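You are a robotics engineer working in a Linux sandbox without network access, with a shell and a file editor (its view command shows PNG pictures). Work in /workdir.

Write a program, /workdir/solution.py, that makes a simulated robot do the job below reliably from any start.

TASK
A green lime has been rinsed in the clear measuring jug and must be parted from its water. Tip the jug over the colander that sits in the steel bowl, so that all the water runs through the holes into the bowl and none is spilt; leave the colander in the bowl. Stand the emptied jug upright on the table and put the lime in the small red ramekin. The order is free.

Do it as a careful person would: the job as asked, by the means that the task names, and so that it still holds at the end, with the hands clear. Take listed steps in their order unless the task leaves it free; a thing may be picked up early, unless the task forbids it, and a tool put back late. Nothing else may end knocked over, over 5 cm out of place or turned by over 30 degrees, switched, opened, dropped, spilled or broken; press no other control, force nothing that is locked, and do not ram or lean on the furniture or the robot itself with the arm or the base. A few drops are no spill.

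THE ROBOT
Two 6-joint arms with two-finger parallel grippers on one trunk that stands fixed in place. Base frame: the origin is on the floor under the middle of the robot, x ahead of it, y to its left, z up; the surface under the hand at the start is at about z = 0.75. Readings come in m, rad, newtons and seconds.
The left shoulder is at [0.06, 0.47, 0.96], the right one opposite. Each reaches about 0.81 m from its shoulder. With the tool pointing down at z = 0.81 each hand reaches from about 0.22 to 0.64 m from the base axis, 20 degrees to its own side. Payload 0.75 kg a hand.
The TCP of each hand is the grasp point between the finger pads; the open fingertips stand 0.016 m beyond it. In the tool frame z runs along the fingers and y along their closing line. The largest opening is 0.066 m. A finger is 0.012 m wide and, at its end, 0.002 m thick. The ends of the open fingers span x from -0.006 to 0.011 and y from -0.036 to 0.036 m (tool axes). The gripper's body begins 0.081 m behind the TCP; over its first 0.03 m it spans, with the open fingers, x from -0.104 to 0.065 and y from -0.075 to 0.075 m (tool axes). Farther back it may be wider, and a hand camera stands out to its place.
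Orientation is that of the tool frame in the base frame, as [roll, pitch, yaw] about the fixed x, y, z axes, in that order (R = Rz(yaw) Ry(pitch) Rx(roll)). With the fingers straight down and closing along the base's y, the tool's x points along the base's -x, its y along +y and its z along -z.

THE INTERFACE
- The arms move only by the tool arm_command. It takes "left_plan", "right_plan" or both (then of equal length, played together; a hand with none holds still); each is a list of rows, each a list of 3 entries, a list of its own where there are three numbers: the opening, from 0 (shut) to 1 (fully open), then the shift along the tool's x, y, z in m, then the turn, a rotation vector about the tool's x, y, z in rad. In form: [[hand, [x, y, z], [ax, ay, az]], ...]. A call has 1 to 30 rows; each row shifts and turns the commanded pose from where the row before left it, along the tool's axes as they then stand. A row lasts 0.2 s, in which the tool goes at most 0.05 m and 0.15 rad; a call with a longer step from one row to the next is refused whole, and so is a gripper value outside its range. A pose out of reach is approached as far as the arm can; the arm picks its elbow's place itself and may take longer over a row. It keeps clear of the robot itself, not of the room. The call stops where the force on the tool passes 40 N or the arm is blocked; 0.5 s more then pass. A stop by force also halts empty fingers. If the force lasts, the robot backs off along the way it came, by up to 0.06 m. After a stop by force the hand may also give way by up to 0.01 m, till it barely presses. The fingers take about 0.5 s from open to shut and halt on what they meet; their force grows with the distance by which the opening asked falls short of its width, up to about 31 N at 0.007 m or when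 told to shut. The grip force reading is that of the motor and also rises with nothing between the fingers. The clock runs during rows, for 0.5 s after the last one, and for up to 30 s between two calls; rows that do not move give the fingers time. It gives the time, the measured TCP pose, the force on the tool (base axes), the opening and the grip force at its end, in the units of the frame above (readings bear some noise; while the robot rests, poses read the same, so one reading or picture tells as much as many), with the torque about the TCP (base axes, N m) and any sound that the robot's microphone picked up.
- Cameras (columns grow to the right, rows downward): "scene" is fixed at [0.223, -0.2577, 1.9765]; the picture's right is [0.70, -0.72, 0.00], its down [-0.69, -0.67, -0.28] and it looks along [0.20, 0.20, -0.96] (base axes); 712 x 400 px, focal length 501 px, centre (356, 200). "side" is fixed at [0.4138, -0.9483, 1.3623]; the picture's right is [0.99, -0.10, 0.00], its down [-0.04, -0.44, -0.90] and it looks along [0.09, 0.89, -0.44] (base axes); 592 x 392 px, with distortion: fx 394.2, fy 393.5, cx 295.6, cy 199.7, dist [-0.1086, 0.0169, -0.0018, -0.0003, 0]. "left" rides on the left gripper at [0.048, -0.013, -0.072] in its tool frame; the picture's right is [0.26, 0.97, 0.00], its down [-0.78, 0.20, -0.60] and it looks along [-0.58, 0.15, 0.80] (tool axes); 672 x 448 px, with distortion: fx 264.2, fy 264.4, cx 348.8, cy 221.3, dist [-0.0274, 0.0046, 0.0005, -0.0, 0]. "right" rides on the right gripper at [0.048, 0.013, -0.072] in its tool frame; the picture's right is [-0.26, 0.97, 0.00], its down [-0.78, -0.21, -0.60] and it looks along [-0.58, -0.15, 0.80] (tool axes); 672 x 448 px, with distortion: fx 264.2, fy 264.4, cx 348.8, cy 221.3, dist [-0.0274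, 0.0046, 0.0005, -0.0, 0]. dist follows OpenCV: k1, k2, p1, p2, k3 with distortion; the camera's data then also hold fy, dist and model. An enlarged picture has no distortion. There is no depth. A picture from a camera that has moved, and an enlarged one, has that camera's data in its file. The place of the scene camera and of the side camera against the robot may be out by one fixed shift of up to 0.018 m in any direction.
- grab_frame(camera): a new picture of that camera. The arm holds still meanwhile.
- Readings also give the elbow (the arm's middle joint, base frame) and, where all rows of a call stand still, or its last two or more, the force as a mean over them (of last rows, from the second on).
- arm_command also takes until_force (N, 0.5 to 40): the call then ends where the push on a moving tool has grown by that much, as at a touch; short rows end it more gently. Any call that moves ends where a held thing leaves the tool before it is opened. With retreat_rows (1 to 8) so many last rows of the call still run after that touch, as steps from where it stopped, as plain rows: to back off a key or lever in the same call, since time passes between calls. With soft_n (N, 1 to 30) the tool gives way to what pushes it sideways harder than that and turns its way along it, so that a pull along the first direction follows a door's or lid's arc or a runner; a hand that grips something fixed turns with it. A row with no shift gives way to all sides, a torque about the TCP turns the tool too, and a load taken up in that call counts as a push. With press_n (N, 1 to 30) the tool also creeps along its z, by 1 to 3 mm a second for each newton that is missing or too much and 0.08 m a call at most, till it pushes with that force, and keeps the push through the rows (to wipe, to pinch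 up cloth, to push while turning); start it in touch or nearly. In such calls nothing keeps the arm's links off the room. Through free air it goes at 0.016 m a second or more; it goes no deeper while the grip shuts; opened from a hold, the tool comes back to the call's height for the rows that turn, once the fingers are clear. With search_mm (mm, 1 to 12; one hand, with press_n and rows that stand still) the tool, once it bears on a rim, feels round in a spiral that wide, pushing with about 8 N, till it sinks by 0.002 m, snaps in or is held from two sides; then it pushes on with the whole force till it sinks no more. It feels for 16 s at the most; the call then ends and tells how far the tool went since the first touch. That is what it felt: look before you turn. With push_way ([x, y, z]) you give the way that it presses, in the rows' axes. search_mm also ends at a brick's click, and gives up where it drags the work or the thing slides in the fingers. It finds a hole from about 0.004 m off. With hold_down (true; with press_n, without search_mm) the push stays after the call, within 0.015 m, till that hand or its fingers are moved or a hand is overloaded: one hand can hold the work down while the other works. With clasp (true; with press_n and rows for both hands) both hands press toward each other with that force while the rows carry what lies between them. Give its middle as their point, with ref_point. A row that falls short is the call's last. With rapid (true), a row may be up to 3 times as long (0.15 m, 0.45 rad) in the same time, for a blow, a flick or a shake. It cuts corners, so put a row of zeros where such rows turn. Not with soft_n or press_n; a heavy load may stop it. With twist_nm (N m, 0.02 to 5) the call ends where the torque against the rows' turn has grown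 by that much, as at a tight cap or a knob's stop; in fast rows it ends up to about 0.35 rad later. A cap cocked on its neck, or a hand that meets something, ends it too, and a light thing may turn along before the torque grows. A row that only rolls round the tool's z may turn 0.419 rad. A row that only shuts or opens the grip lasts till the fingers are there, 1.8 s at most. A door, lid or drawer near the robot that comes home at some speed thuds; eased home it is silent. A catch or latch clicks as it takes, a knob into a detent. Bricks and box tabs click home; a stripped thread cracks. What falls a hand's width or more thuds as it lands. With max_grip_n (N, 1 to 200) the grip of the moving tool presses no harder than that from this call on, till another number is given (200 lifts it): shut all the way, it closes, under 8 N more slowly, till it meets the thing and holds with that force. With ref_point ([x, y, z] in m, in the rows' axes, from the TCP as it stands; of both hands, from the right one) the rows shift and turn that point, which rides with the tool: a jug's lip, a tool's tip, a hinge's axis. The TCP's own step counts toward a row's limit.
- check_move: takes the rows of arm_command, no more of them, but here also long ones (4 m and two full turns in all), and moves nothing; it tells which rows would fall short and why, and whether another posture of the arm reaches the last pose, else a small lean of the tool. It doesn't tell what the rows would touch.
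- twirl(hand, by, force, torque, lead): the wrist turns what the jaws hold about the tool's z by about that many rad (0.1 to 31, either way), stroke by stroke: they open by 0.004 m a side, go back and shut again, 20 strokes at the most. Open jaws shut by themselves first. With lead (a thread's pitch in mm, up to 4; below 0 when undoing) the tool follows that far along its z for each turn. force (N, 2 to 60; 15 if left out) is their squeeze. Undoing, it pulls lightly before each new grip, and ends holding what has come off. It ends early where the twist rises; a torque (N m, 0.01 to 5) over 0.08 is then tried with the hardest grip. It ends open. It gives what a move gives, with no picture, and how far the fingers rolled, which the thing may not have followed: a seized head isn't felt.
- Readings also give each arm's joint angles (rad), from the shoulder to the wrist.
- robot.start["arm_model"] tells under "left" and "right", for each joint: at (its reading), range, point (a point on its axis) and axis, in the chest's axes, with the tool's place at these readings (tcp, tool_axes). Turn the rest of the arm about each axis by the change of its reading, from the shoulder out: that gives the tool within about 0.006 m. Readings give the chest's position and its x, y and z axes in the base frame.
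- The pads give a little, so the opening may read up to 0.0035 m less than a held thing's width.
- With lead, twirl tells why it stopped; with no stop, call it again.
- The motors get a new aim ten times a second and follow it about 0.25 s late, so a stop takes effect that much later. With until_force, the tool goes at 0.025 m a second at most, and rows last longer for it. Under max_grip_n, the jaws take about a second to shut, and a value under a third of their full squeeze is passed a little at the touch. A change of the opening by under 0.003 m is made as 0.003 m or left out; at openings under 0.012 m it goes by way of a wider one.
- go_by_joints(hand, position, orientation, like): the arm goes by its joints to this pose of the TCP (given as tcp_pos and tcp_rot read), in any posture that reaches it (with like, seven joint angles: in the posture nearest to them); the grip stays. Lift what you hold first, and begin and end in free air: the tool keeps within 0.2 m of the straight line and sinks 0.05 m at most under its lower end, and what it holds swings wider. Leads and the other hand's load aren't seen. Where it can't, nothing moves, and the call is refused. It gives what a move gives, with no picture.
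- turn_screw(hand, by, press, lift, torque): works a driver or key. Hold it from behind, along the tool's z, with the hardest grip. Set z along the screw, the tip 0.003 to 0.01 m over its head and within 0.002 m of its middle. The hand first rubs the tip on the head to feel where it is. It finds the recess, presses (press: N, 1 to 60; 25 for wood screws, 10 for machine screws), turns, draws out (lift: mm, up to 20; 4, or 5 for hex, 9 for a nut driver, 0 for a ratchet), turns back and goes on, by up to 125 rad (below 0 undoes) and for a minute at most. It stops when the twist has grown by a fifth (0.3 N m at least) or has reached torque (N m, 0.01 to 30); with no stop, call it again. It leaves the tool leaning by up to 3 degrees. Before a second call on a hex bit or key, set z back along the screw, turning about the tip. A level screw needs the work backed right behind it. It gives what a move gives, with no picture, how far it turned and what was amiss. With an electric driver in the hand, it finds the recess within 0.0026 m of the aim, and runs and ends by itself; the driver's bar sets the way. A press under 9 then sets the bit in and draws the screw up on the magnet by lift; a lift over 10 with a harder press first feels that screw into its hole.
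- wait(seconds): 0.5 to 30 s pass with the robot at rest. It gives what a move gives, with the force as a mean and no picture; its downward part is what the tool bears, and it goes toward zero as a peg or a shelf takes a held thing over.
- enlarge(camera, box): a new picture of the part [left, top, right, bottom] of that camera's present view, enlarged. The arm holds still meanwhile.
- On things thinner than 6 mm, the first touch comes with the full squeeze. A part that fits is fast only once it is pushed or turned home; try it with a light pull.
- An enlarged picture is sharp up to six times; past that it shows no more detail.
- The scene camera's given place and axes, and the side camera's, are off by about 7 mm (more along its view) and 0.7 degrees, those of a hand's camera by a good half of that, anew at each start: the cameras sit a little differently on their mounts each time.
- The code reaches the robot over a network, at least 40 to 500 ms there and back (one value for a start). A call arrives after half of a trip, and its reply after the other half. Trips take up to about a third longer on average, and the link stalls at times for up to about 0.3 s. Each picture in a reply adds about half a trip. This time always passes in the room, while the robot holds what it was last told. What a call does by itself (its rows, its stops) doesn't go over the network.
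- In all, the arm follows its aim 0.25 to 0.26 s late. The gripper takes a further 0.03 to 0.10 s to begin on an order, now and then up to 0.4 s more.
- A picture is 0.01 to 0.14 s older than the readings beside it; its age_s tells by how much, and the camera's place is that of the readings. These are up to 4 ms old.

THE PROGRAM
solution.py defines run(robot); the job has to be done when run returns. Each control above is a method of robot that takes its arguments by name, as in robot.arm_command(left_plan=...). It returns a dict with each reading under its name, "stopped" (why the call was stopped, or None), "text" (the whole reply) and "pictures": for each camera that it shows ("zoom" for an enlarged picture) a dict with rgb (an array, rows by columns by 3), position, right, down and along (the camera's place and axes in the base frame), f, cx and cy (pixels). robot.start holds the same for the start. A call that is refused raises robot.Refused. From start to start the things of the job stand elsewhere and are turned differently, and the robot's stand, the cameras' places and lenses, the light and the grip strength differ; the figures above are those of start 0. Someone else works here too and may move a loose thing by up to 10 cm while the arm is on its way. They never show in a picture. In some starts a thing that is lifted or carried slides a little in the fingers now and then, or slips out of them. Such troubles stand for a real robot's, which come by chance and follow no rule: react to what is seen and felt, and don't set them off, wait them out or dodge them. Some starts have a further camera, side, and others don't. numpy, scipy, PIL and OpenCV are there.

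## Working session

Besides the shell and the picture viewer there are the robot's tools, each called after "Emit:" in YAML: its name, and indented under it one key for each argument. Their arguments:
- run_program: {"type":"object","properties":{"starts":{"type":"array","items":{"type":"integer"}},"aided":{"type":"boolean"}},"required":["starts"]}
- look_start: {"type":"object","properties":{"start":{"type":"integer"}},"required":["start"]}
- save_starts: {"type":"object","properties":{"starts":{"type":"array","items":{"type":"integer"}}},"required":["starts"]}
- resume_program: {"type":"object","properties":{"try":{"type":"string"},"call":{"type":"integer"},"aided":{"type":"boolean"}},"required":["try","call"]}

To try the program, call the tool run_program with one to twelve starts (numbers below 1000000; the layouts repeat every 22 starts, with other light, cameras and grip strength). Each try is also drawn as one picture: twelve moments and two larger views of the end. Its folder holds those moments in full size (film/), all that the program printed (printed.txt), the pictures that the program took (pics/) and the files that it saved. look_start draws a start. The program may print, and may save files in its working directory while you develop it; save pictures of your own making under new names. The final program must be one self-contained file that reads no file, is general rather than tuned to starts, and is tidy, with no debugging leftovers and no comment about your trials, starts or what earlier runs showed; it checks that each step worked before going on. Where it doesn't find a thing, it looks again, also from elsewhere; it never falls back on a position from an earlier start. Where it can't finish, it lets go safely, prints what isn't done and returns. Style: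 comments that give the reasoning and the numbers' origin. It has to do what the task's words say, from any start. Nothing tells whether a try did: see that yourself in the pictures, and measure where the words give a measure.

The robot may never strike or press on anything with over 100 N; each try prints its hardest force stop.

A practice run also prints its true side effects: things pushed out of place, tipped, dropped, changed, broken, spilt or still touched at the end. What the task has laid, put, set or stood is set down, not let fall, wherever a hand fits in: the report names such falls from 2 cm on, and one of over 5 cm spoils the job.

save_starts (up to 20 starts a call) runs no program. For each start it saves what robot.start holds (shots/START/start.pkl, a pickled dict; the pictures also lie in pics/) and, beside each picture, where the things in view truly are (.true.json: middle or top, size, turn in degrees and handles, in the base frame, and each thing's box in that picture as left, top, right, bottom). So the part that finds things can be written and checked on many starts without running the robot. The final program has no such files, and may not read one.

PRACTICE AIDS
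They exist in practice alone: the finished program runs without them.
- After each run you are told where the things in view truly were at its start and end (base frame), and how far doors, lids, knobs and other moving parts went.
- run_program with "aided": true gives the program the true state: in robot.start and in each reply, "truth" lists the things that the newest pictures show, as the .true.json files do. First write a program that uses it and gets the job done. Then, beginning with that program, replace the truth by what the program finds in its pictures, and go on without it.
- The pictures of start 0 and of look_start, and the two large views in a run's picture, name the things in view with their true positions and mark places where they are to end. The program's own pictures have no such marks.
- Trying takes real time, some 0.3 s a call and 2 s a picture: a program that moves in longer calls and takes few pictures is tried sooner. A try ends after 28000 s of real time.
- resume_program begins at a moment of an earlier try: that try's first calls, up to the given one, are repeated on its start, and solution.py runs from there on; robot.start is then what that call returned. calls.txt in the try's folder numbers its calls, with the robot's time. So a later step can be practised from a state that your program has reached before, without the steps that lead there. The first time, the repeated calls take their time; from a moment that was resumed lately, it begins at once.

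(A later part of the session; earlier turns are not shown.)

```bash
cd /workdir && sed -n 520,1000p dev/final.py
```

```text
        if self.holding():
            view.hide(p + (0.005 * Z + LIME_RADII * circle(12)) @ R.T)
        return view

    def in_tool_frame(self, view):
        return view.placed(self.mount - self.mount_error, self.mount_axes)

    def viewpoint(self, target, R, distance, up, across=0.1):
        """The pose that shows the target at this distance, up and across from the picture's
        middle (in focal lengths). Above the middle, the fingers don't hide it."""
        right, down, along = self.mount_axes
        ray = unit(along - up * down + self.sign * across * right)
        p = target - R @ (self.mount + distance * ray)
        p[2] = max(p[2], FREE_HEIGHT)
        return self.pulled_in(p, R, self.REACH), R


# ---------------------------------------------------------------------------------- planning

class Pour:
    """A way to hold the jug and tip it over the colander.

    The jug is too wide for the fingers, so they pinch its wall: `around` from the handle, with
    the hand at `pitch` and the TCP at `depth` below the rim. That side stays on top and dry.
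    The water runs out at `sweep` to the right of the line from the shoulder to the bowl. When it
    is out, the jug also rolls about its own axis, so that the lime passes beside the hand.
    """

    # Well past level, so that the last water and the lime come out.
    TILTS = np.radians([0, 15, 30, 45, 55, 62, 69, 76, 83, 90, 97, 105, 112, 120])
    OVER_BOWL = 3  # index of the tilt at which the jug arrives; a half-full one runs only at 55
    ROLL = np.radians(35)
    ROLLED = np.clip((TILTS - np.radians(83)) / np.radians(37), 0, 1)  # the wall is level at 86
    # How far the lip may be from the colander's middle, to spare the arm's reach. Once water
    # runs, that leaves half of the colander's radius for errors.
    LEEWAY = np.interp(TILTS, np.radians([30, 45, 55, 62, 76, 90]),
                       [1, 0.12, 0.075, 0.06, 0.05, 0.045])
    # The wall's lowest line lies this far from the spout, away from the hand. Up to 33 degrees,
    # the spout still reaches lower than the rest of the rim.
    SKEW = np.radians(25)
    EASY_REACH = 0.57

    def __init__(self, arm, jug, yaw, bowl, around, pitch, sweep):
        self.arm, self.jug, self.yaw, self.bowl = arm, jug, yaw, bowl
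        self.around, self.pitch, self.sweep = around, pitch, sweep
        # A deep pinch has more to spare if the jug slides. But flat fingers that slant across the
        # curved wall must not span too much of it.
        self.depth = min(0.026, 0.015 * np.tan(pitch))

    @classmethod
    def best(cls, arm, jug, yaw, bowl):
        choices = lattice((40, 48, 56, 64), (50, 55, 60, 65, 75), (80, 95, 110, 125))
        pour = min((cls(arm, jug, yaw, bowl, *angles) for angles in np.radians(choices)),
                   key=cls.cost)
        if max(length(arm.wrist(*pose)) for pose in [pour.grasp()] + pour.way()) > 0.605:
            raise Setback("the jug or the bowl is out of reach")
        return pour

    def pinch(self):
        """The tool's pose in the jug's frame: origin in the rim's middle, x towards the spout."""
        R = aim(np.pi / 2 + self.around, self.pitch)
        return (JUG_RIM - 0.003) * R[:, 1] - self.depth * Z, R

    def grasp(self):
        """The tool's pose when the jug stands at its place."""
        (p, R), standing = self.pinch(), rotation(self.yaw * Z)
        return self.jug + standing @ p, standing @ R

    def gate(self):
        """The room that the lime has in the end between the rim and the gripper's crossbar."""
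        p, R = self.pinch()
        lowest = (JUG_RIM * rotation((self.SKEW + self.ROLL) * Z) @ X - p) @ R
        return length(lowest - np.clip(lowest, [-0.03, -0.075, -0.115], [0.03, 0.075, -0.081]))

    def path(self):
        """For each tilt: the tool's position and rotation, and the place of the lip that pours."""
        p, R = self.pinch()
        flow = heading(self.bowl - self.arm.shoulder) - self.sweep
        arrived = np.minimum(self.TILTS / self.TILTS[self.OVER_BOWL], 1)
        swivel = (flow - self.SKEW - self.yaw + np.pi) % (2 * np.pi) - np.pi
        skews = self.SKEW + self.ROLL * self.ROLLED
        jug = Rotation.from_euler("ZYZ", np.stack(
            [self.yaw + self.SKEW + arrived * swivel, self.TILTS, -skews], -1)).as_matrix()
        # The lip is the spout for the water, and more and more the wall's lowest line for the lime.
        spout, lowest = JUG_SPOUT * X, JUG_RIM * yawed(X, skews)[:, 0]
        lip = spout + np.minimum(2 * self.ROLLED, 1)[:, None] * (lowest - spout)
        lip = (jug @ lip[..., None])[..., 0]

        # It goes to 2 cm short of the colander's middle, since water and lime run on a little.
        # Jug and hand stay 2.5 cm above the colander, for the sag and a slide.
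        start = flat(self.jug + lip[0])
        end = flat(self.bowl) - 0.02 * rotation(flow * Z) @ X
        hull = np.vstack([JUG_RIM * circle(24), JUG_FOOT * circle(24) - JUG_HEIGHT * Z, spout,
                          lattice([-JUG_HANDLE], [0], [-0.015, -0.11]),
                          p + hand_points(self.arm.sign) @ R.T])
        height = COLANDER_TOP + 0.025 + lip[:, 2] - (jug[:, 2] @ hull.T).min(1)
        lips = start + np.outer(arrived, end - start) + np.outer(height, Z)

        to_tool, tool = jug @ p - lip, jug @ R
        off = flat(self.arm.pulled_in(lips + to_tool, tool, self.EASY_REACH) - to_tool - self.bowl)
        off *= np.minimum(1, self.LEEWAY / length(off))[:, None]
        lips = flat(self.bowl) + off + np.outer(height, Z)
        return lips + to_tool, tool, lips

    def way(self):
        return list(zip(*self.path()[:2]))

    def cost(self):
        """Roughly the metres of safety that this way gives up."""
        p, R, lips = self.path()
        p, R = (np.concatenate([[first], rest]) for first, rest in zip(self.grasp(), (p, R)))
        q = self.arm.joints(p, R)
        wrist_trouble = (max(0.45 - q[:, 4].min(), 0) / 2  # a straight wrist has to flip
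                         + max(q[:, 4].max() - 1.9, 0) + max(abs(q[:, [3, 5]]).max() - 2.7, 0))
        # The lime is 56 mm long, and the jug's weight bends the pinch by a centimetre at the gate.
        return (2 * max(length(self.arm.wrist(p, R)).max() - self.EASY_REACH, 0)
                + 0.4 * length(flat(lips - self.bowl))[self.OVER_BOWL + 2:].mean()
                + 0.5 * lips[-4, 2]  # the lime's fall, just past level
                + 0.2 * wrist_trouble - 0.7 * self.depth + 2 * max(0.075 - self.gate(), 0)
                + 0.02 * abs(self.pitch - np.radians(65)))  # the camera sees the rim best there

    def measure_depth(self):
        """Update the depth from where the milky wall ends on the dark inner finger."""
        up = self.pinch()[1][2]
        angles = np.radians(np.arange(14, 36, 2))  # the stretch of rim in front of that finger
        rim = JUG_RIM * (np.outer(np.sin(angles), np.cross(up, Y))
                         + np.outer(np.cos(angles) - 0.98, Y))
        depths = np.arange(-0.012, 0.045, 0.001)
        scores = self.arm.in_tool_frame(self.arm.look()).scores(
            lambda places, eye: [(places[:, None] + rim, -up, "dark", 0.3)],
            np.outer(depths, up), 0.001)
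        if scores.max() > 0.3:
            self.depth = depths[np.argmax(scores)]


def plan_reach(arm, target, held, gap, obstacles, preference, near=None):
    """The pose that brings the tool's point `held` to the target with the most room to spare.

    The hand is nearly as wide as the colander and the arm is short, so all leans and rolls are
    tried. preference gives a further cost for each rotation; near keeps within 0.3 rad of one.
    """
    towards = heading(target - arm.shoulder)
    leans = np.vstack([np.zeros(3)] + [lean * circle(16) @ rotation(towards * Z).T
                                       for lean in np.radians(np.arange(7, 43, 7))])
    upright = [aim(towards + roll, np.pi / 2) for roll in np.radians(np.arange(-165, 166, 15))]
    R = (rotation(leans)[:, None] @ np.array(upright)).reshape(-1, 3, 3)
    p = target - R @ held
    q, stretch = arm.joints(p, R), length(arm.wrist(p, R))
    # Within the joints' ranges by a margin, and away from the straight wrist.
    possible = ((stretch < arm.REACH) & (q[:, 1] < -0.18) & (abs(q[:, 3]) < 2)
                & (q[:, 4] > 0.35) & (q[:, 4] < 2) & (abs(q[:, 5]) < 2.85))
    if near is not None:
        possible &= length(rotation_vector(R @ near.T)) < 0.3
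    if not possible.any():
        raise Setback(f"the {arm.side} hand cannot reach there")
    p, R, q, stretch = p[possible], R[possible], q[possible], stretch[possible]

    def room(points):
        """The least clearance of these points of the tool on the way down, for each pose."""
        points = np.hstack([arm.above(p, R, height)[:, None] + points @ R.transpose(0, 2, 1)
                            for height in (0, 0.025, 0.05, 0.08, 0.11)])
        return points, np.min([clearance(points, *obstacle) for obstacle in obstacles], (0, 2))

    body, body_room = room(hand_points(arm.sign))
    finger_room = room(np.vstack([finger_points(gap, side) for side in (-1, 1)]))[1]
    # The body also stays above small things on the table and off the robot's own platform.
    platform = np.hypot(np.maximum(body[..., 0] - 0.18, 0), np.maximum(body[..., 2] - 0.84, 0))
    body_room = np.minimum(body_room, np.minimum(body[..., 2] - 0.82, platform).min(1))
    cost = (np.maximum(0.02 - body_room, 0) + 2 * np.maximum(0.006 - body_room, 0)
            + 1.5 * np.maximum(0.005 - finger_room, 0) + 0.2 * np.maximum(stretch - 0.56, 0)
            + 0.001 * abs(q[:, 5]) + preference(R))
    return p[np.argmin(cost)], R[np.argmin(cost)]


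def lean(R):
    return np.arccos(np.clip(-R[:, 2, 2], -1, 1))


# ----------------------------------------------------------------------------------- the job

class Job:
    def __init__(self, robot):
        self.robot = robot
        self.left, self.right = Arm(robot, "left"), Arm(robot, "right")
        self.pour = None  # how the jug is held
        self.tipped = False
        self.keep_off = []  # where the jug stands, for the search for the lime
        self.pick = None  # the pose in which the lime was taken
        self.bowl = None  # its place as the left hand saw it

    def attempt(self, step):
        """Repeat a step, each time with a fresh look, till it sees that its work is done."""
        for _ in range(ROUNDS):
            try:
                self.clear()
                if step():
                    return True
            except Setback as why:
                print(f"Setback: {why}.")
        return False

    def clear(self):
        """Stand the jug down if it is held, and take both hands out of the way."""
        if self.right.holding():
            self.stand_jug()
        self.left.park()
        self.right.park()

    def let_go(self):
        """True if the hands are empty; else lay the lime back where it came from."""
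        arm = self.left
        if not arm.holding():
            return True
        p, R = self.pick
        arm.swing(arm.above(p, R, FREE_HEIGHT - p[2]), R)
        arm.follow([(arm.above(p, R, height), R) for height in (0.08, 0.05, 0.025, 0.005)])
        arm.open(FULL_GAP)
        return False

    # Finding things

    def zoom(self, view, place, radius):
        """An enlarged part of the overhead camera's view, around a place."""
        size = np.array(view.visible.shape[::-1])
        half = size / size[1] * radius * view.focal / ((place - view.eye) @ view.axes[2])
        middle = np.clip(view.pixels(place), 0, size)
        box = np.r_[np.maximum(middle - half, 0), np.minimum(middle + half, size)].astype(int)
        return View(self.robot.enlarge(camera="scene", box=box.tolist())["pictures"]["zoom"])

    def overhead(self):
        return View(self.robot.grab_frame(camera="scene")["pictures"]["scene"])

    def spot(self, thing, avoid, arm=None):
        """Search all that the arms can reach, from overhead or from a hand where it is."""
        view, avoid = arm.look() if arm else self.overhead(), list(avoid)
        for _ in range(3):
            guess = view.fit(thing.outline, [0.5, 0, thing.height], [0.35, 0.55, 0],
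                             thing.step, 0.004, avoid)[0]
            # A hand's camera is close already, but reads degrees off, and so the height too.
            close = view if arm else self.zoom(view, guess, thing.radius)
            place, score = close.fit(thing.outline, guess, [0.024, 0.024, 0.024 if arm else 0],
                                     0.006, 0.003)
            if score > thing.enough:
                return Sighting(place, close)
            avoid.append((guess, 0.06))
        return None

    def find(self, thing, avoid=()):
        """Look from overhead, then from each hand, held high at two places."""
        found = self.spot(thing, avoid)
        for arm in (self.right, self.left):
            for y in (0.35, 0.1):
                if found is None:
                    arm.swing(np.array([0.25, arm.sign * y, 1.12]), aim(0, np.pi / 2))
                    found = self.spot(thing, avoid, arm)
            arm.park()
        if found is None:
            raise Setback(f"the {thing.name} is nowhere to be seen")
        return found

    def survey(self):
        bowl = self.find(BOWL)
        return bowl, self.find(RAMEKIN, [(bowl.place, BOWL_RIM + 0.02)])

    @staticmethod
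    def look_down(arm, place):
        """A view of a place and 15 cm around it, from as steeply above as the arm easily gets."""
        for pitch in np.radians([90, 80, 70, 60, 50]):
            pose = arm.viewpoint(flat(place) + 0.84 * Z, aim(heading(place - arm.shoulder), pitch),
                                 0.28, 0.2)
            if length(arm.wrist(*pose)) < 0.56:
                break
        arm.swing(*pose)
        return arm.look()

    # The jug

    def drain(self):
        """True if the jug has been tipped, stands upright and the lime is out; else tip it."""
        bowl, ramekin = self.survey()
        jug = self.find(EMPTY_JUG if self.tipped else FULL_JUG,
                        [(bowl.place, BOWL_RIM + 0.03), (ramekin.place, 0.09)])
        self.keep_off = [(jug.place, JUG_HANDLE)]
        if self.tipped and (self.lime_in_colander(bowl) or self.spot(LIME, self.keep_off)):
            return True
        self.plan_pour(jug, bowl)
        self.take_jug()
        self.tip_jug(bowl.place)
        self.stand_jug()
        return False

    def plan_pour(self, jug, bowl):
        """The overhead camera may be 4 cm off, so the hand takes its own look at both things."""
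        arm = self.right
        yaw = jug.view.fit(jug_outline, [*jug.place, 0], [0.003, 0.003, 0, np.pi],
                           0.003, 0.0015)[0][3]
        aim_at = measure(self.look_down(arm, bowl.place), "bowl", bowl_outline, bowl.place,
                         [0.06, 0.06, 0.016], 0.008, 0.002, 0.25)
        place = jug.place + flat(aim_at - bowl.place)
        towards = heading(Pour.best(arm, place, yaw, aim_at).grasp()[1][:, 2])
        arm.swing(*arm.viewpoint(place, aim(towards, np.radians(80)), 0.21, 0.3))
        view = arm.look()
        place = measure(view, "jug", rim_outline, place, [0.06, 0.06, 0.012], 0.006, 0.0015, 0.3)
        yaw = view.fit(jug_outline, [*place, yaw], [0, 0, 0, 0.5], 0.003, 0.0015)[0][3]
        self.pour = Pour.best(arm, place, yaw, aim_at)

    def take_jug(self):
        arm, pour = self.right, self.pour
        p, R = pour.grasp()
        arm.go(p - 0.11 * R[:, 2], R)  # the last place that shows the whole rim
        pour.jug = measure(arm.look(), "jug", rim_outline, pour.jug, [0.021, 0.021, 0.012],
                           0.003, 0.0015, 0.2)
        # The rim's seen height and its known one each meet the fingers within about 5 mm.
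        pour.jug[2] = (pour.jug[2] + JUG_TOP) / 2
        p, R = pour.grasp()
        arm.go(p - 0.05 * R[:, 2], R)
        arm.go(p, R, step=0.02, learn=False)
        if length(arm.error()[:3]) > 0.012:
            raise Setback("a finger met the jug's rim")
        arm.close(0.001)  # the wall reads 2 mm or more
        arm.go(p + 0.03 * Z, R, step=0.015)
        self.check_hold()

    def check_hold(self):
        """The pads reach 16 mm past the TCP, so a hold 12 mm deep can still take a slide."""
        self.pour.measure_depth()
        if self.pour.depth < 0.012:
            raise Setback("the jug has slid too far down the fingers")

    def tip_jug(self, bowl_seen):
        arm, pour = self.right, self.pour
        way = pour.way()
        arm.follow(way[:1])
        arm.follow(way[1:pour.OVER_BOWL + 1], step=0.025, turn=0.08)
        self.check_hold()
        # Last chance before water runs. The arm leaves enough of the bowl in view from overhead.
        bowl, score = self.zoom(self.overhead(), bowl_seen, 0.25).fit(
            bowl_outline, bowl_seen, [0.12, 0.12, 0], 0.006, 0.0015)
        if score > BOWL.enough and length(bowl - bowl_seen) > 0.015:
            raise Setback("the bowl has been moved")
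        # At 12 degrees a second the colander drains as fast as it is filled. The break at 83
        # degrees is there to correct the sag before the lime rolls.
        way = pour.way()
        arm.follow(way[pour.OVER_BOWL + 1:9], step=0.02, turn=0.045)
        arm.follow(way[9:], step=0.02, turn=0.04)
        self.robot.wait(seconds=2)  # for the last drops
        self.tipped = True

    def stand_jug(self):
        """Bring the jug back from wherever it is and let go of it on the table."""
        arm, pour = self.right, self.pour
        way = pour.way()
        reached = nearest(way, arm.pose())
        if reached > 0:
            arm.follow(way[2:reached][::-1], turn=0.1)
            arm.swing(*way[0], step=0.035)
            pour.measure_depth()
        p, R = pour.grasp()
        if arm.goal[0][2] > p[2] + 0.045:
            arm.go(p + 0.045 * Z, R, step=0.025)
        arm.go(p + 0.03 * Z, R)
        # Friction hides the jug's weight in the force reading. But in small steps the free arm
        # keeps within 2 mm of its goal, so a lag of 5 mm means that the table bears the jug.
        for height in np.arange(0.024, -0.03, -0.006):
            arm.go(p + height * Z, R, learn=False)
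            if arm.error()[2] < -0.005:
                break
        arm.goal = arm.pose()[0], R
        arm.open(0.025)  # the jug settles on its foot while the fingers still guard it
        arm.open(FULL_GAP)
        arm.rise()

    # The lime

    def serve(self):
        """True if the lime lies in the ramekin; else put it there."""
        bowl, ramekin = self.survey()
        if not self.left.holding():
            if lime_near(ramekin.view, ramekin.place, LIME_ON_TABLE + 0.004, 0.025):
                return True
            self.take_lime(bowl, ramekin)
        self.place_lime(bowl.place, ramekin.place)
        return False

    @staticmethod
    def lime_in_colander(bowl):
        return lime_near(bowl.view, bowl.place, LIME_IN_COLANDER, 0.08)

    def take_lime(self, bowl, ramekin):
        arm, held = self.left, 0.005 * Z  # the pads' middle lies a little beyond the TCP
        lime, view = self.lime_in_colander(bowl) or self.find(LIME, self.keep_off)
        yaw = view.fit(lime_outline, [*lime, 0], [0.004, 0.004, 0, 1.5], 0.002, 0.001,
                       lever=0.008)[0][3]
        others = [(bowl.place - flat(lime), BOWL_SECTION),
                  (ramekin.place - flat(lime), RAMEKIN_SECTION)]
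        height = lime[2]

        def across_the_lime(R):
            """Its long axis nearly fills the open fingers."""
            along = R[:, :, 1] @ rotation(yaw * Z) @ X
            span = 2 * np.hypot(LIME_RADII[1], 0.018 * along)
            return 2 * (span - 2 * LIME_RADII[1]) + 0.01 * lean(R)

        def plan(near=None):
            """The other things keep their places around the lime, wherever the hand sees it."""
            obstacles = [(place + lime - height * Z, section) for place, section in others]
            return plan_reach(arm, lime, held, FULL_GAP, obstacles, across_the_lime, near)

        def look_closely():
            return measure(arm.look(), "lime", lime_outline, [*lime, yaw], [0.024, 0.024, 0.018, 0],
                           0.003, 0.001, 0.2)[:3]

        lime = measure(self.look_down(arm, lime), "lime", lime_outline, lime, [0.12, 0.12, 0],
                       0.005, 0.0025, 0.25)
        p, R = plan()
        arm.swing(arm.above(p, R, 0.14), R)
        arm.go(arm.above(p, R, 0.08), R)
        lime = look_closely()
        p, R = plan(near=R)
        arm.go(arm.above(p, R, 0.045), R)
        lime = look_closely()
        p = lime - R @ held
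        arm.go(arm.above(p, R, 0.025), R)
        arm.go(p, R, step=0.015, learn=False)
        self.pick, self.bowl = (p, R), others[0][0] + lime - height * Z
        arm.close(0.035, max_grip_n=15)  # it reads 41 mm or more; 15 N hold it without a bruise
        arm.rise()

    def place_lime(self, bowl_seen, ramekin):
        arm = self.left
        gap = arm.width() + 0.008  # the pads give by 3.5 mm; the rest frees the lime

        def sink(held):
            """How far below the rim the lime's middle goes. The wedge-shaped fingers must have room
            to open, with 3 mm to spare; from there, the lime has 8 to 15 mm left to the bottom."""
            tips = (RAMEKIN_INSIDE - gap / 2 - 0.002) / 0.45 - 0.003
            return np.clip(tips - (0.016 - held[2]), 0.002, 0.008) * Z

        def plan(held, bowl, near=None):
            return plan_reach(arm, ramekin - sink(held), held, gap, [(bowl, BOWL_SECTION)],
                              lambda R: 0.04 * lean(R), near)

        R = plan(0.005 * Z, bowl_seen)[1]
        arm.swing(*arm.viewpoint(ramekin, R, 0.24, 0.4, across=-0.5))  # beside the held lime
        view = arm.look()
        ramekin = measure(view, "ramekin", ramekin_outline, ramekin, [0.12, 0.12, 0],
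                          0.004, 0.002, 0.25)
        ramekin = measure(view, "ramekin", ramekin_outline, ramekin, [0.016, 0.016, 0.02],
                          0.002, 0.001, 0.3)
        held, score = arm.in_tool_frame(view).fit(lime_outline, [0, 0, 0.005, 0],
                                                  [0.012, 0, 0.012, 1.5], 0.003, 0.001, lever=0.008)
        held = held[:3] if score > 0.3 else 0.005 * Z
        p, R = plan(held, self.bowl, near=R)
        for height in (0.11, 0.05):
            arm.go(arm.above(p, R, height), R)
            ramekin = measure(arm.look(), "ramekin", ramekin_outline, ramekin, [0.02, 0.02, 0.012],
                              0.002, 0.001, 0.3)
            p = ramekin - sink(held) - R @ held
        arm.go(arm.above(p, R, 0.025), R)
        arm.go(p, R, step=0.015, learn=False)
        arm.open(gap)
        for height in (0.005, 0.01, 0.015):
            if arm.width() < gap - 0.002:  # wedged: they would lift the ramekin with them
                arm.open(arm.width())
                arm.go(arm.above(p, R, height), R, learn=False)
                arm.open(gap)
        arm.rise()


def run(robot):
    job = Job(robot)
    steps = {"emptying the jug over the colander and standing it upright": job.drain,
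             "putting the lime in the ramekin": job.serve,
             "taking the hands clear": job.let_go}
    undone = [name for name, step in steps.items() if not job.attempt(step)]
    print("Not done: " + "; ".join(undone) + "." if undone else "Done.")
```

```bash
cd /workdir && cat dev/devtail.py dev/lg.py dev/t11.py dev/exp_grip.py
```

```text
# ======== development logger (not part of the final program) ========
import builtins as _b, pickle as _pk, sys as _sys, time as _time
np.set_printoptions(precision=4,suppress=True,linewidth=220)
def _log(*a):
    with open('log.txt','a') as f: _b.print(*a,file=f)
def print(*a): _b.print(*a); _log('PRINT',*a)
_T={}; _N=[0]
_init=View.__init__
def _vinit(self,picture):
    _init(self,picture); rgb=picture['rgb']
    if picture.get('dist') is not None:
        rgb=cv2.undistort(rgb,np.array([[picture['f'],0,picture['cx']],[0,picture['fy'],picture['cy']],[0,0,1.]]),np.array(picture['dist'],float))
    self.im=rgb[:,:,::-1].copy(); self.png=cv2.imencode('.jpg',self.im,[cv2.IMWRITE_JPEG_QUALITY,98,cv2.IMWRITE_JPEG_SAMPLING_FACTOR,cv2.IMWRITE_JPEG_SAMPLING_FACTOR_444])[1]; self.no=_N[0]; _N[0]+=1; self.who=[]
View.__init__=_vinit
_fit=View.fit
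_NAMES={'bowl_outline':'steel mixing bowl','ramekin_outline':'ramekin','lime_outline':'lime','jug_outline':'measuring jug','rim_outline':'measuring jug','full_jug_outline':'measuring jug'}
def _callers():
    f=_sys._getframe(2); out=[]
    while f and len(out)<2:
        if f.f_code.co_name not in('measure','go','swing','rise','_follow','<lambda>'): out.append(f.f_code.co_name)
        f=f.f_back
    return '<'.join(out)
def _vfit(self,outline,guess,reach,*a,**k):
    t=_time.process_time(); place,score=_fit(self,outline,guess,reach,*a,**k); n=outline.__name__; err=''
    T=_T.get(_NAMES.get(n))
    if T and abs(place[2])>0.3:
        c=np.array(T['centre'],float)
        if 'jug' in n or 'rim' in n: c=c-0.015*rotation(np.radians(T['yaw'])*Z)@X+0.073*Z
        if 'bowl' in n: c[2]=BOWL_TOP
        if 'ramekin' in n: c[2]+=0.023
        err='err %s'%np.round(1000*(place[:3]-c))
    _log(f'  FIT v{self.no} {_callers()} {n} {place} score {score:.2f} {err} {_time.process_time()-t:.1f}s')
    P=np.hstack([p[0] for p in outline(place[None],self.eye)])[0]
    for u in self.pixels(P): cv2.circle(self.im,(int(u[0]*16),int(u[1]*16)),20,(255,0,255) if score>0.2 else (255,255,0),-1,cv2.LINE_AA,4)
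    cv2.imwrite(f'v{self.no:02d}.jpg',self.im)
    with open('fits.pkl','ab') as f: _pk.dump(dict(no=self.no,who=_callers(),outline=n,guess=np.array(guess,float),reach=reach,a=a,k=k,place=place,score=score,eye=self.eye,axes=self.axes,focal=self.focal,middle=self.middle,visible=cv2.imencode('.png',(self.visible*255).astype(np.uint8))[1],png=self.png,truth=dict(_T)),f)
    return place,score
View.fit=_vfit
_fol=Arm.follow
def _follow(self,way,*a,**k):
    _fol(self,way,*a,**k); r=self.reading; h=self.side; e=self.error()
    _log(f"t={r['t']} {h[0]} {_callers()} p={self.pose()[0]} e={np.round(e[:3]*1000,1)} {np.round(np.degrees(e[3:]),1)} sag={np.round(self.sag[:3]*1000)} D={length(self.wrist(*self.goal)):.3f} F={length(np.array(r[h+'_ft_force'])):.0f} w={self.width()}")
Arm.follow=_follow
_md=Pour.measure_depth
def _mdepth(self):
    d=self.depth; _md(self); _log(f'  DEPTH {d:.3f} -> {self.depth:.3f} gate {self.gate():.3f}',np.degrees([self.around,self.pitch,self.sweep]))
Pour.measure_depth=_mdepth
_pr=plan_reach
def plan_reach(arm,target,held,gap,obstacles,preference,near=None):
    p,R=_pr(arm,target,held,gap,obstacles,preference,near)
    room=lambda P:min(clearance(arm.above(p,R,h)+P@R.T,*o).min() for o in obstacles for h in(0,0.025,0.05,0.08,0.11))
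    _log('  PLAN body %.3f fingers %.3f D %.3f lean %.0f roll %.0f pref %.3f'%(room(hand_points(arm.sign)),room(np.vstack([finger_points(gap,s) for s in(-1,1)])),length(arm.wrist(p,R)),np.degrees(lean(R[None])[0]),np.degrees(arm.joints(p,R)[5]),preference(R[None])[0]))
    return p,R
class _Robot:
    def __init__(s,r): s.r=r; s.start=r.start; s.Refused=r.Refused; _T.update({t['name']:t for t in r.start.get('truth',[])})
    def __getattr__(s,n):
        def call(**k):
            r=getattr(s.r,n)(**k)
            if r.get('truth'):
                _T.update({t['name']:t for t in r['truth']})
                _log('  TRUE',{t['name'][:7]:(t['centre'],t['yaw'],t['tilt']) for t in r['truth'] if t['name'] in('lime','measuring jug','colander','ramekin')})
            if r.get('stopped'): _log('  STOPPED',r['stopped'])
            if r.get('heard'): _log('  HEARD',r['heard'])
            if n=='arm_command':
                for h in('left','right'):
                    rows=k.get(h+'_plan')
                    if rows and not np.any([x[1] for x in rows]): _log('  GRIP',h,round(rows[0][0]*0.066,4),r[h+'_grip_width'],r[h+'_grip_force'])
            return r
        return call
_run=run
def run(robot): _run(_Robot(robot))
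import sys,re
# compact log: run, from, to pattern
f=f'/workdir/runs/{sys.argv[1]}/log.txt'; keys=sys.argv[2].split(',') if len(sys.argv)>2 else ['measuri','lime']
t0=float(sys.argv[3]) if len(sys.argv)>3 else 0; t1=float(sys.argv[4]) if len(sys.argv)>4 else 1e9
t=0;last=None
for l in open(f):
    l=l.rstrip()
    m=re.match(r't=([\d.]+)',l)
    if m: t=float(m.group(1))
    if l.startswith('  TRUE'):
        d=eval(l[7:]); d={k:v for k,v in d.items() if k in keys}
        if d==last: continue
        last=d; l='     T '+' '.join(f'{k[:3]}{v[0]} y{v[1]:.0f} t{v[2]}' for k,v in d.items())
    if 'calibrate' in l or 'spot<find bowl' in l or 'spot<find ram' in l: continue
    l=re.sub(r' +',' ',l); l=re.sub(r' [\d.]+s$','',l)
    if t0<=t<=t1: print(l[:190])
import sys,time; sys.path.insert(0,'/workdir/dev')
from common import load
from final import *
np.set_printoptions(precision=3,suppress=True,linewidth=220)
class Rb: Refused=Exception
for s in range(22):
    d,T,B=load(s); r=Rb(); r.start=d; arm=Arm(r,'right')
    jug=np.array(T['measuring jug']['centre'])+[0,-0.015,0]; jug[2]=JUG_TOP
    bowl=jug+[0.04,0.28,-0.02]
    t=time.time(); P=Pour.best(arm,jug,-np.pi/2,bowl); t=time.time()-t
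    p,R,lips=P.path(); q=arm.joints(p,R); qg=arm.joints(*P.grasp()); r_=P.roll; P.roll=0; g0=P.gate(); P.roll=r_
    print(s,jug[:2],np.degrees([P.around,P.pitch,P.sweep,P.roll]),'depth %.3f gate %.3f/%.3f'%(P.depth,g0,P.gate()),'D',np.round(1000*length(arm.wrist(p,R))[[3,6,9,11,13]]),'off',np.round(1000*length(flat(lips-bowl))[[4,6,9,11,13]]),'z',np.round(1000*lips[[6,9,11,13],2]),'q4 %.2f %.2f..%.2f q3 %.1f..%.1f q5 %.1f..%.1f'%(qg[4],q[:,4].min(),q[:,4].max(),q[:,3].min(),q[:,3].max(),q[:,5].min(),q[:,5].max()),'%.1fs'%t)

# ======== experiment: how firm is the pinch? ========
def _true_jug():
    T=_T['measuring jug']; c=np.array(T['centre'],float); yaw=np.radians(T['yaw'])
    return c-0.015*rotation(yaw*Z)@X+0.073*Z, yaw+np.pi, T['tilt']
def _pinch(kind):
    around,pitch,depth=np.radians(kind[0]),np.radians(kind[1]),kind[2]
    R=aim(np.pi/2+around,pitch); out=R[:,1]; along=np.cross(out,Z)
    R=rotation(-0.069*along)@R
    return (JUG_RIM-0.002-0.069*depth)*out+(0.005+0.6*depth/np.tan(pitch))*along-depth*Z,R
KINDS=[(48,65,0.026),(48,65,0.04),(48,65,0.052)]
def _exp(robot):
    job=Job(robot); arm=job.right; job.clear()
    job.overhead(); home,yaw0,_=_true_jug(); off=None
    for k in range(CYCLES):
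        kind=KINDS[k%len(KINDS)]; pp,RR=_pinch(kind)
        def grasp(c,yaw): S=rotation(yaw*Z); return c+S@pp,S@RR
        c,yaw,_=_true_jug(); out=[]
        try:
            p,R=grasp(c,yaw); arm.swing(p-0.13*R[:,2],R)
            if off is None:
                arm.go(p-0.12*R[:,2],R)
                seen=measure(arm.look(),"jug",rim_outline,c,[0.021,0.021,0.009],0.003,0.0015,0.1)
                seen[2]=(seen[2]+JUG_TOP)/2; off=seen-c; print(np.round(1000*off))
            p,R=grasp(c+off,yaw); arm.go(p-0.06*R[:,2],R); arm.go(p,R,step=0.02,learn=False)
            d=lambda:_true_jug()[0][2]-arm.pose()[0][2]
            rel=lambda:'%3.0f t%d w%.0f'%(1000*d(),_true_jug()[2],1000*arm.width())
            arm.close(0.001); out.append(rel()+' y%+.0f'%((np.degrees(_true_jug()[1]-yaw)+180)%360-180)); d0=d(); slid=False
            for h in np.arange(0.02,0.161,0.02):
                arm.go(p+h*Z,R,step=0.01); out.append(rel())
                if d()<d0-0.015: slid=True; break
            if slid:
                out.append('SLID at %.2f'%h); p=p+(d0-d())*Z; top=min(h-(d0-d()),0.025)
                if h-(d0-d())>0.025: arm.go(p+0.025*Z,R,step=0.015)
            else:
                p,R=grasp(home+off,yaw0); arm.go(p+0.025*Z,R); top=0.025
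            for height in np.arange(top-0.01,-0.04,-0.008):
                arm.go(p+height*Z,R,learn=False)
                if arm.error()[2]<-0.005: break
            arm.goal=arm.pose()[0],R
        except Setback as why:
            out.append('LOST moved %s'%np.round(1000*(_true_jug()[0]-c)))
        print(k,kind[2],'|'.join(out))
        arm.open(FULL_GAP); arm.rise()
        if _true_jug()[2]>10: break
CYCLES=12
def run(robot): _exp(_Robot(robot))
```

```bash
cd /workdir && for r in 015 016; do for d in runs/${r}_*; do grep -H -E "SLID|LOST" $d/printed.txt | sed 's#runs/##; s#/printed.txt##' | cut -c1-260; done; done
```

```text
016_start0:5 0.052  63 t7 w6 y+15| 62 t6 w6| 19 t5 w5|SLID at 0.04
016_start13:6 0.026  26 t3 w3 y+20| 23 t2 w3|  5 t3 w4|SLID at 0.04
016_start13:7 0.04  43 t2 w6 y+20| 40 t2 w6|  6 t1 w3|SLID at 0.04
016_start14:8 0.052  57 t6 w6 y+18| 54 t4 w6| 18 t2 w4|SLID at 0.04
016_start14:11 0.052  55 t3 w7 y+14| 55 t2 w7| 55 t2 w7| 55 t2 w7| 54 t2 w7| 55 t2 w7| 55 t2 w7| 56 t2 w7|LOST moved [-54.  21.   0.]
016_start16:2 0.052  54 t1 w7 y+16| 53 t0 w7| 54 t1 w7| 53 t1 w7|-18 t13 w6|SLID at 0.08|LOST moved [ 5. 25.  0.]
016_start16:3 0.026  28 t2 w4 y+16| 25 t2 w4| 14 t3 w4| 10 t2 w4|SLID at 0.06
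016_start17:2 0.052  51 t4 w6 y+19| 48 t3 w6|  6 t4 w4|SLID at 0.04
016_start17:4 0.04  37 t1 w6 y+14| 34 t4 w6| 35 t4 w6| 35 t4 w6| 35 t4 w6| 34 t4 w6|LOST moved [-43.  76.   0.]
016_start17:6 0.026  21 t1 w4 y+17|  1 t1 w3|SLID at 0.02
016_start17:9 0.026  20 t1 w4 y+14| 17 t5 w3| 17 t4 w3| 17 t4 w3| 17 t5 w3|LOST moved [-57.  28.   0.]
016_start17:10 0.04  37 t2 w6 y+13| 32 t5 w5| 33 t5 w5|-19 t9 w2|SLID at 0.06
016_start4:1 0.04  42 t2 w6 y+11| 21 t1 w5|SLID at 0.02
016_start4:2 0.052  55 t3 w6 y+11| 54 t2 w6| 54 t2 w6| 54 t3 w6| 54 t3 w6| 28 t5 w4|SLID at 0.10
016_start7:11 0.052  60 t8 w6 y+16| 59 t6 w6| 17 t2 w4|SLID at 0.04
016_start8:8 0.052  58 t6 w6 y+10| 41 t5 w5|SLID at 0.02
```

```bash
cd /workdir && grep -h DEPTH runs/012_*/log.txt | head -50
```

```text
  DEPTH 0.026 -> 0.037 gate 0.068 [ 40.  65. 125.]
  DEPTH 0.037 -> 0.036 gate 0.069 [ 40.  65. 125.]
  DEPTH 0.036 -> 0.037 gate 0.068 [ 40.  65. 125.]
  DEPTH 0.021 -> 0.020 gate 0.079 [ 56.  55. 125.]
  DEPTH 0.020 -> 0.019 gate 0.080 [ 56.  55. 125.]
  DEPTH 0.019 -> 0.018 gate 0.080 [ 56.  55. 125.]
  DEPTH 0.026 -> 0.026 gate 0.075 [48. 65. 80.]
  DEPTH 0.026 -> 0.017 gate 0.082 [48. 65. 80.]
  DEPTH 0.017 -> 0.013 gate 0.085 [48. 65. 80.]
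  DEPTH 0.026 -> 0.026 gate 0.076 [ 40.  65. 125.]
  DEPTH 0.026 -> 0.007 gate 0.092 [ 40.  65. 125.]
  DEPTH 0.026 -> 0.023 gate 0.079 [ 40.  65. 125.]
  DEPTH 0.023 -> 0.023 gate 0.079 [ 40.  65. 125.]
  DEPTH 0.023 -> 0.021 gate 0.080 [ 40.  65. 125.]
  DEPTH 0.026 -> 0.014 gate 0.086 [40. 65. 95.]
  DEPTH 0.014 -> 0.014 gate 0.086 [40. 65. 95.]
  DEPTH 0.014 -> 0.009 gate 0.090 [40. 65. 95.]
  DEPTH 0.026 -> 0.023 gate 0.077 [ 48.  65. 125.]
  DEPTH 0.023 -> 0.023 gate 0.077 [ 48.  65. 125.]
  DEPTH 0.023 -> 0.021 gate 0.079 [ 48.  65. 125.]
  DEPTH 0.026 -> 0.026 gate 0.076 [ 40.  65. 125.]
  DEPTH 0.026 -> 0.025 gate 0.077 [ 40.  65. 125.]
  DEPTH 0.025 -> 0.024 gate 0.078 [ 40.  65. 125.]
  DEPTH 0.026 -> 0.000 gate 0.095 [ 48.  65. 125.]
  DEPTH 0.026 -> 0.023 gate 0.079 [ 40.  65. 125.]
  DEPTH 0.023 -> 0.023 gate 0.079 [ 40.  65. 125.]
  DEPTH 0.023 -> 0.017 gate 0.084 [ 40.  65. 125.]
  DEPTH 0.026 -> 0.023 gate 0.077 [48. 65. 80.]
  DEPTH 0.023 -> 0.023 gate 0.077 [48. 65. 80.]
  DEPTH 0.023 -> 0.022 gate 0.078 [48. 65. 80.]
  DEPTH 0.026 -> 0.026 gate 0.076 [ 40.  65. 125.]
  DEPTH 0.026 -> 0.025 gate 0.077 [ 40.  65. 125.]
  DEPTH 0.025 -> 0.024 gate 0.078 [ 40.  65. 125.]
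  DEPTH 0.026 -> 0.024 gate 0.074 [ 56.  65. 125.]
  DEPTH 0.024 -> 0.022 gate 0.075 [ 56.  65. 125.]
  DEPTH 0.022 -> 0.015 gate 0.081 [ 56.  65. 125.]
  DEPTH 0.026 -> 0.025 gate 0.076 [ 48.  65. 125.]
  DEPTH 0.025 -> 0.023 gate 0.077 [ 48.  65. 125.]
  DEPTH 0.023 -> 0.017 gate 0.082 [ 48.  65. 125.]
```

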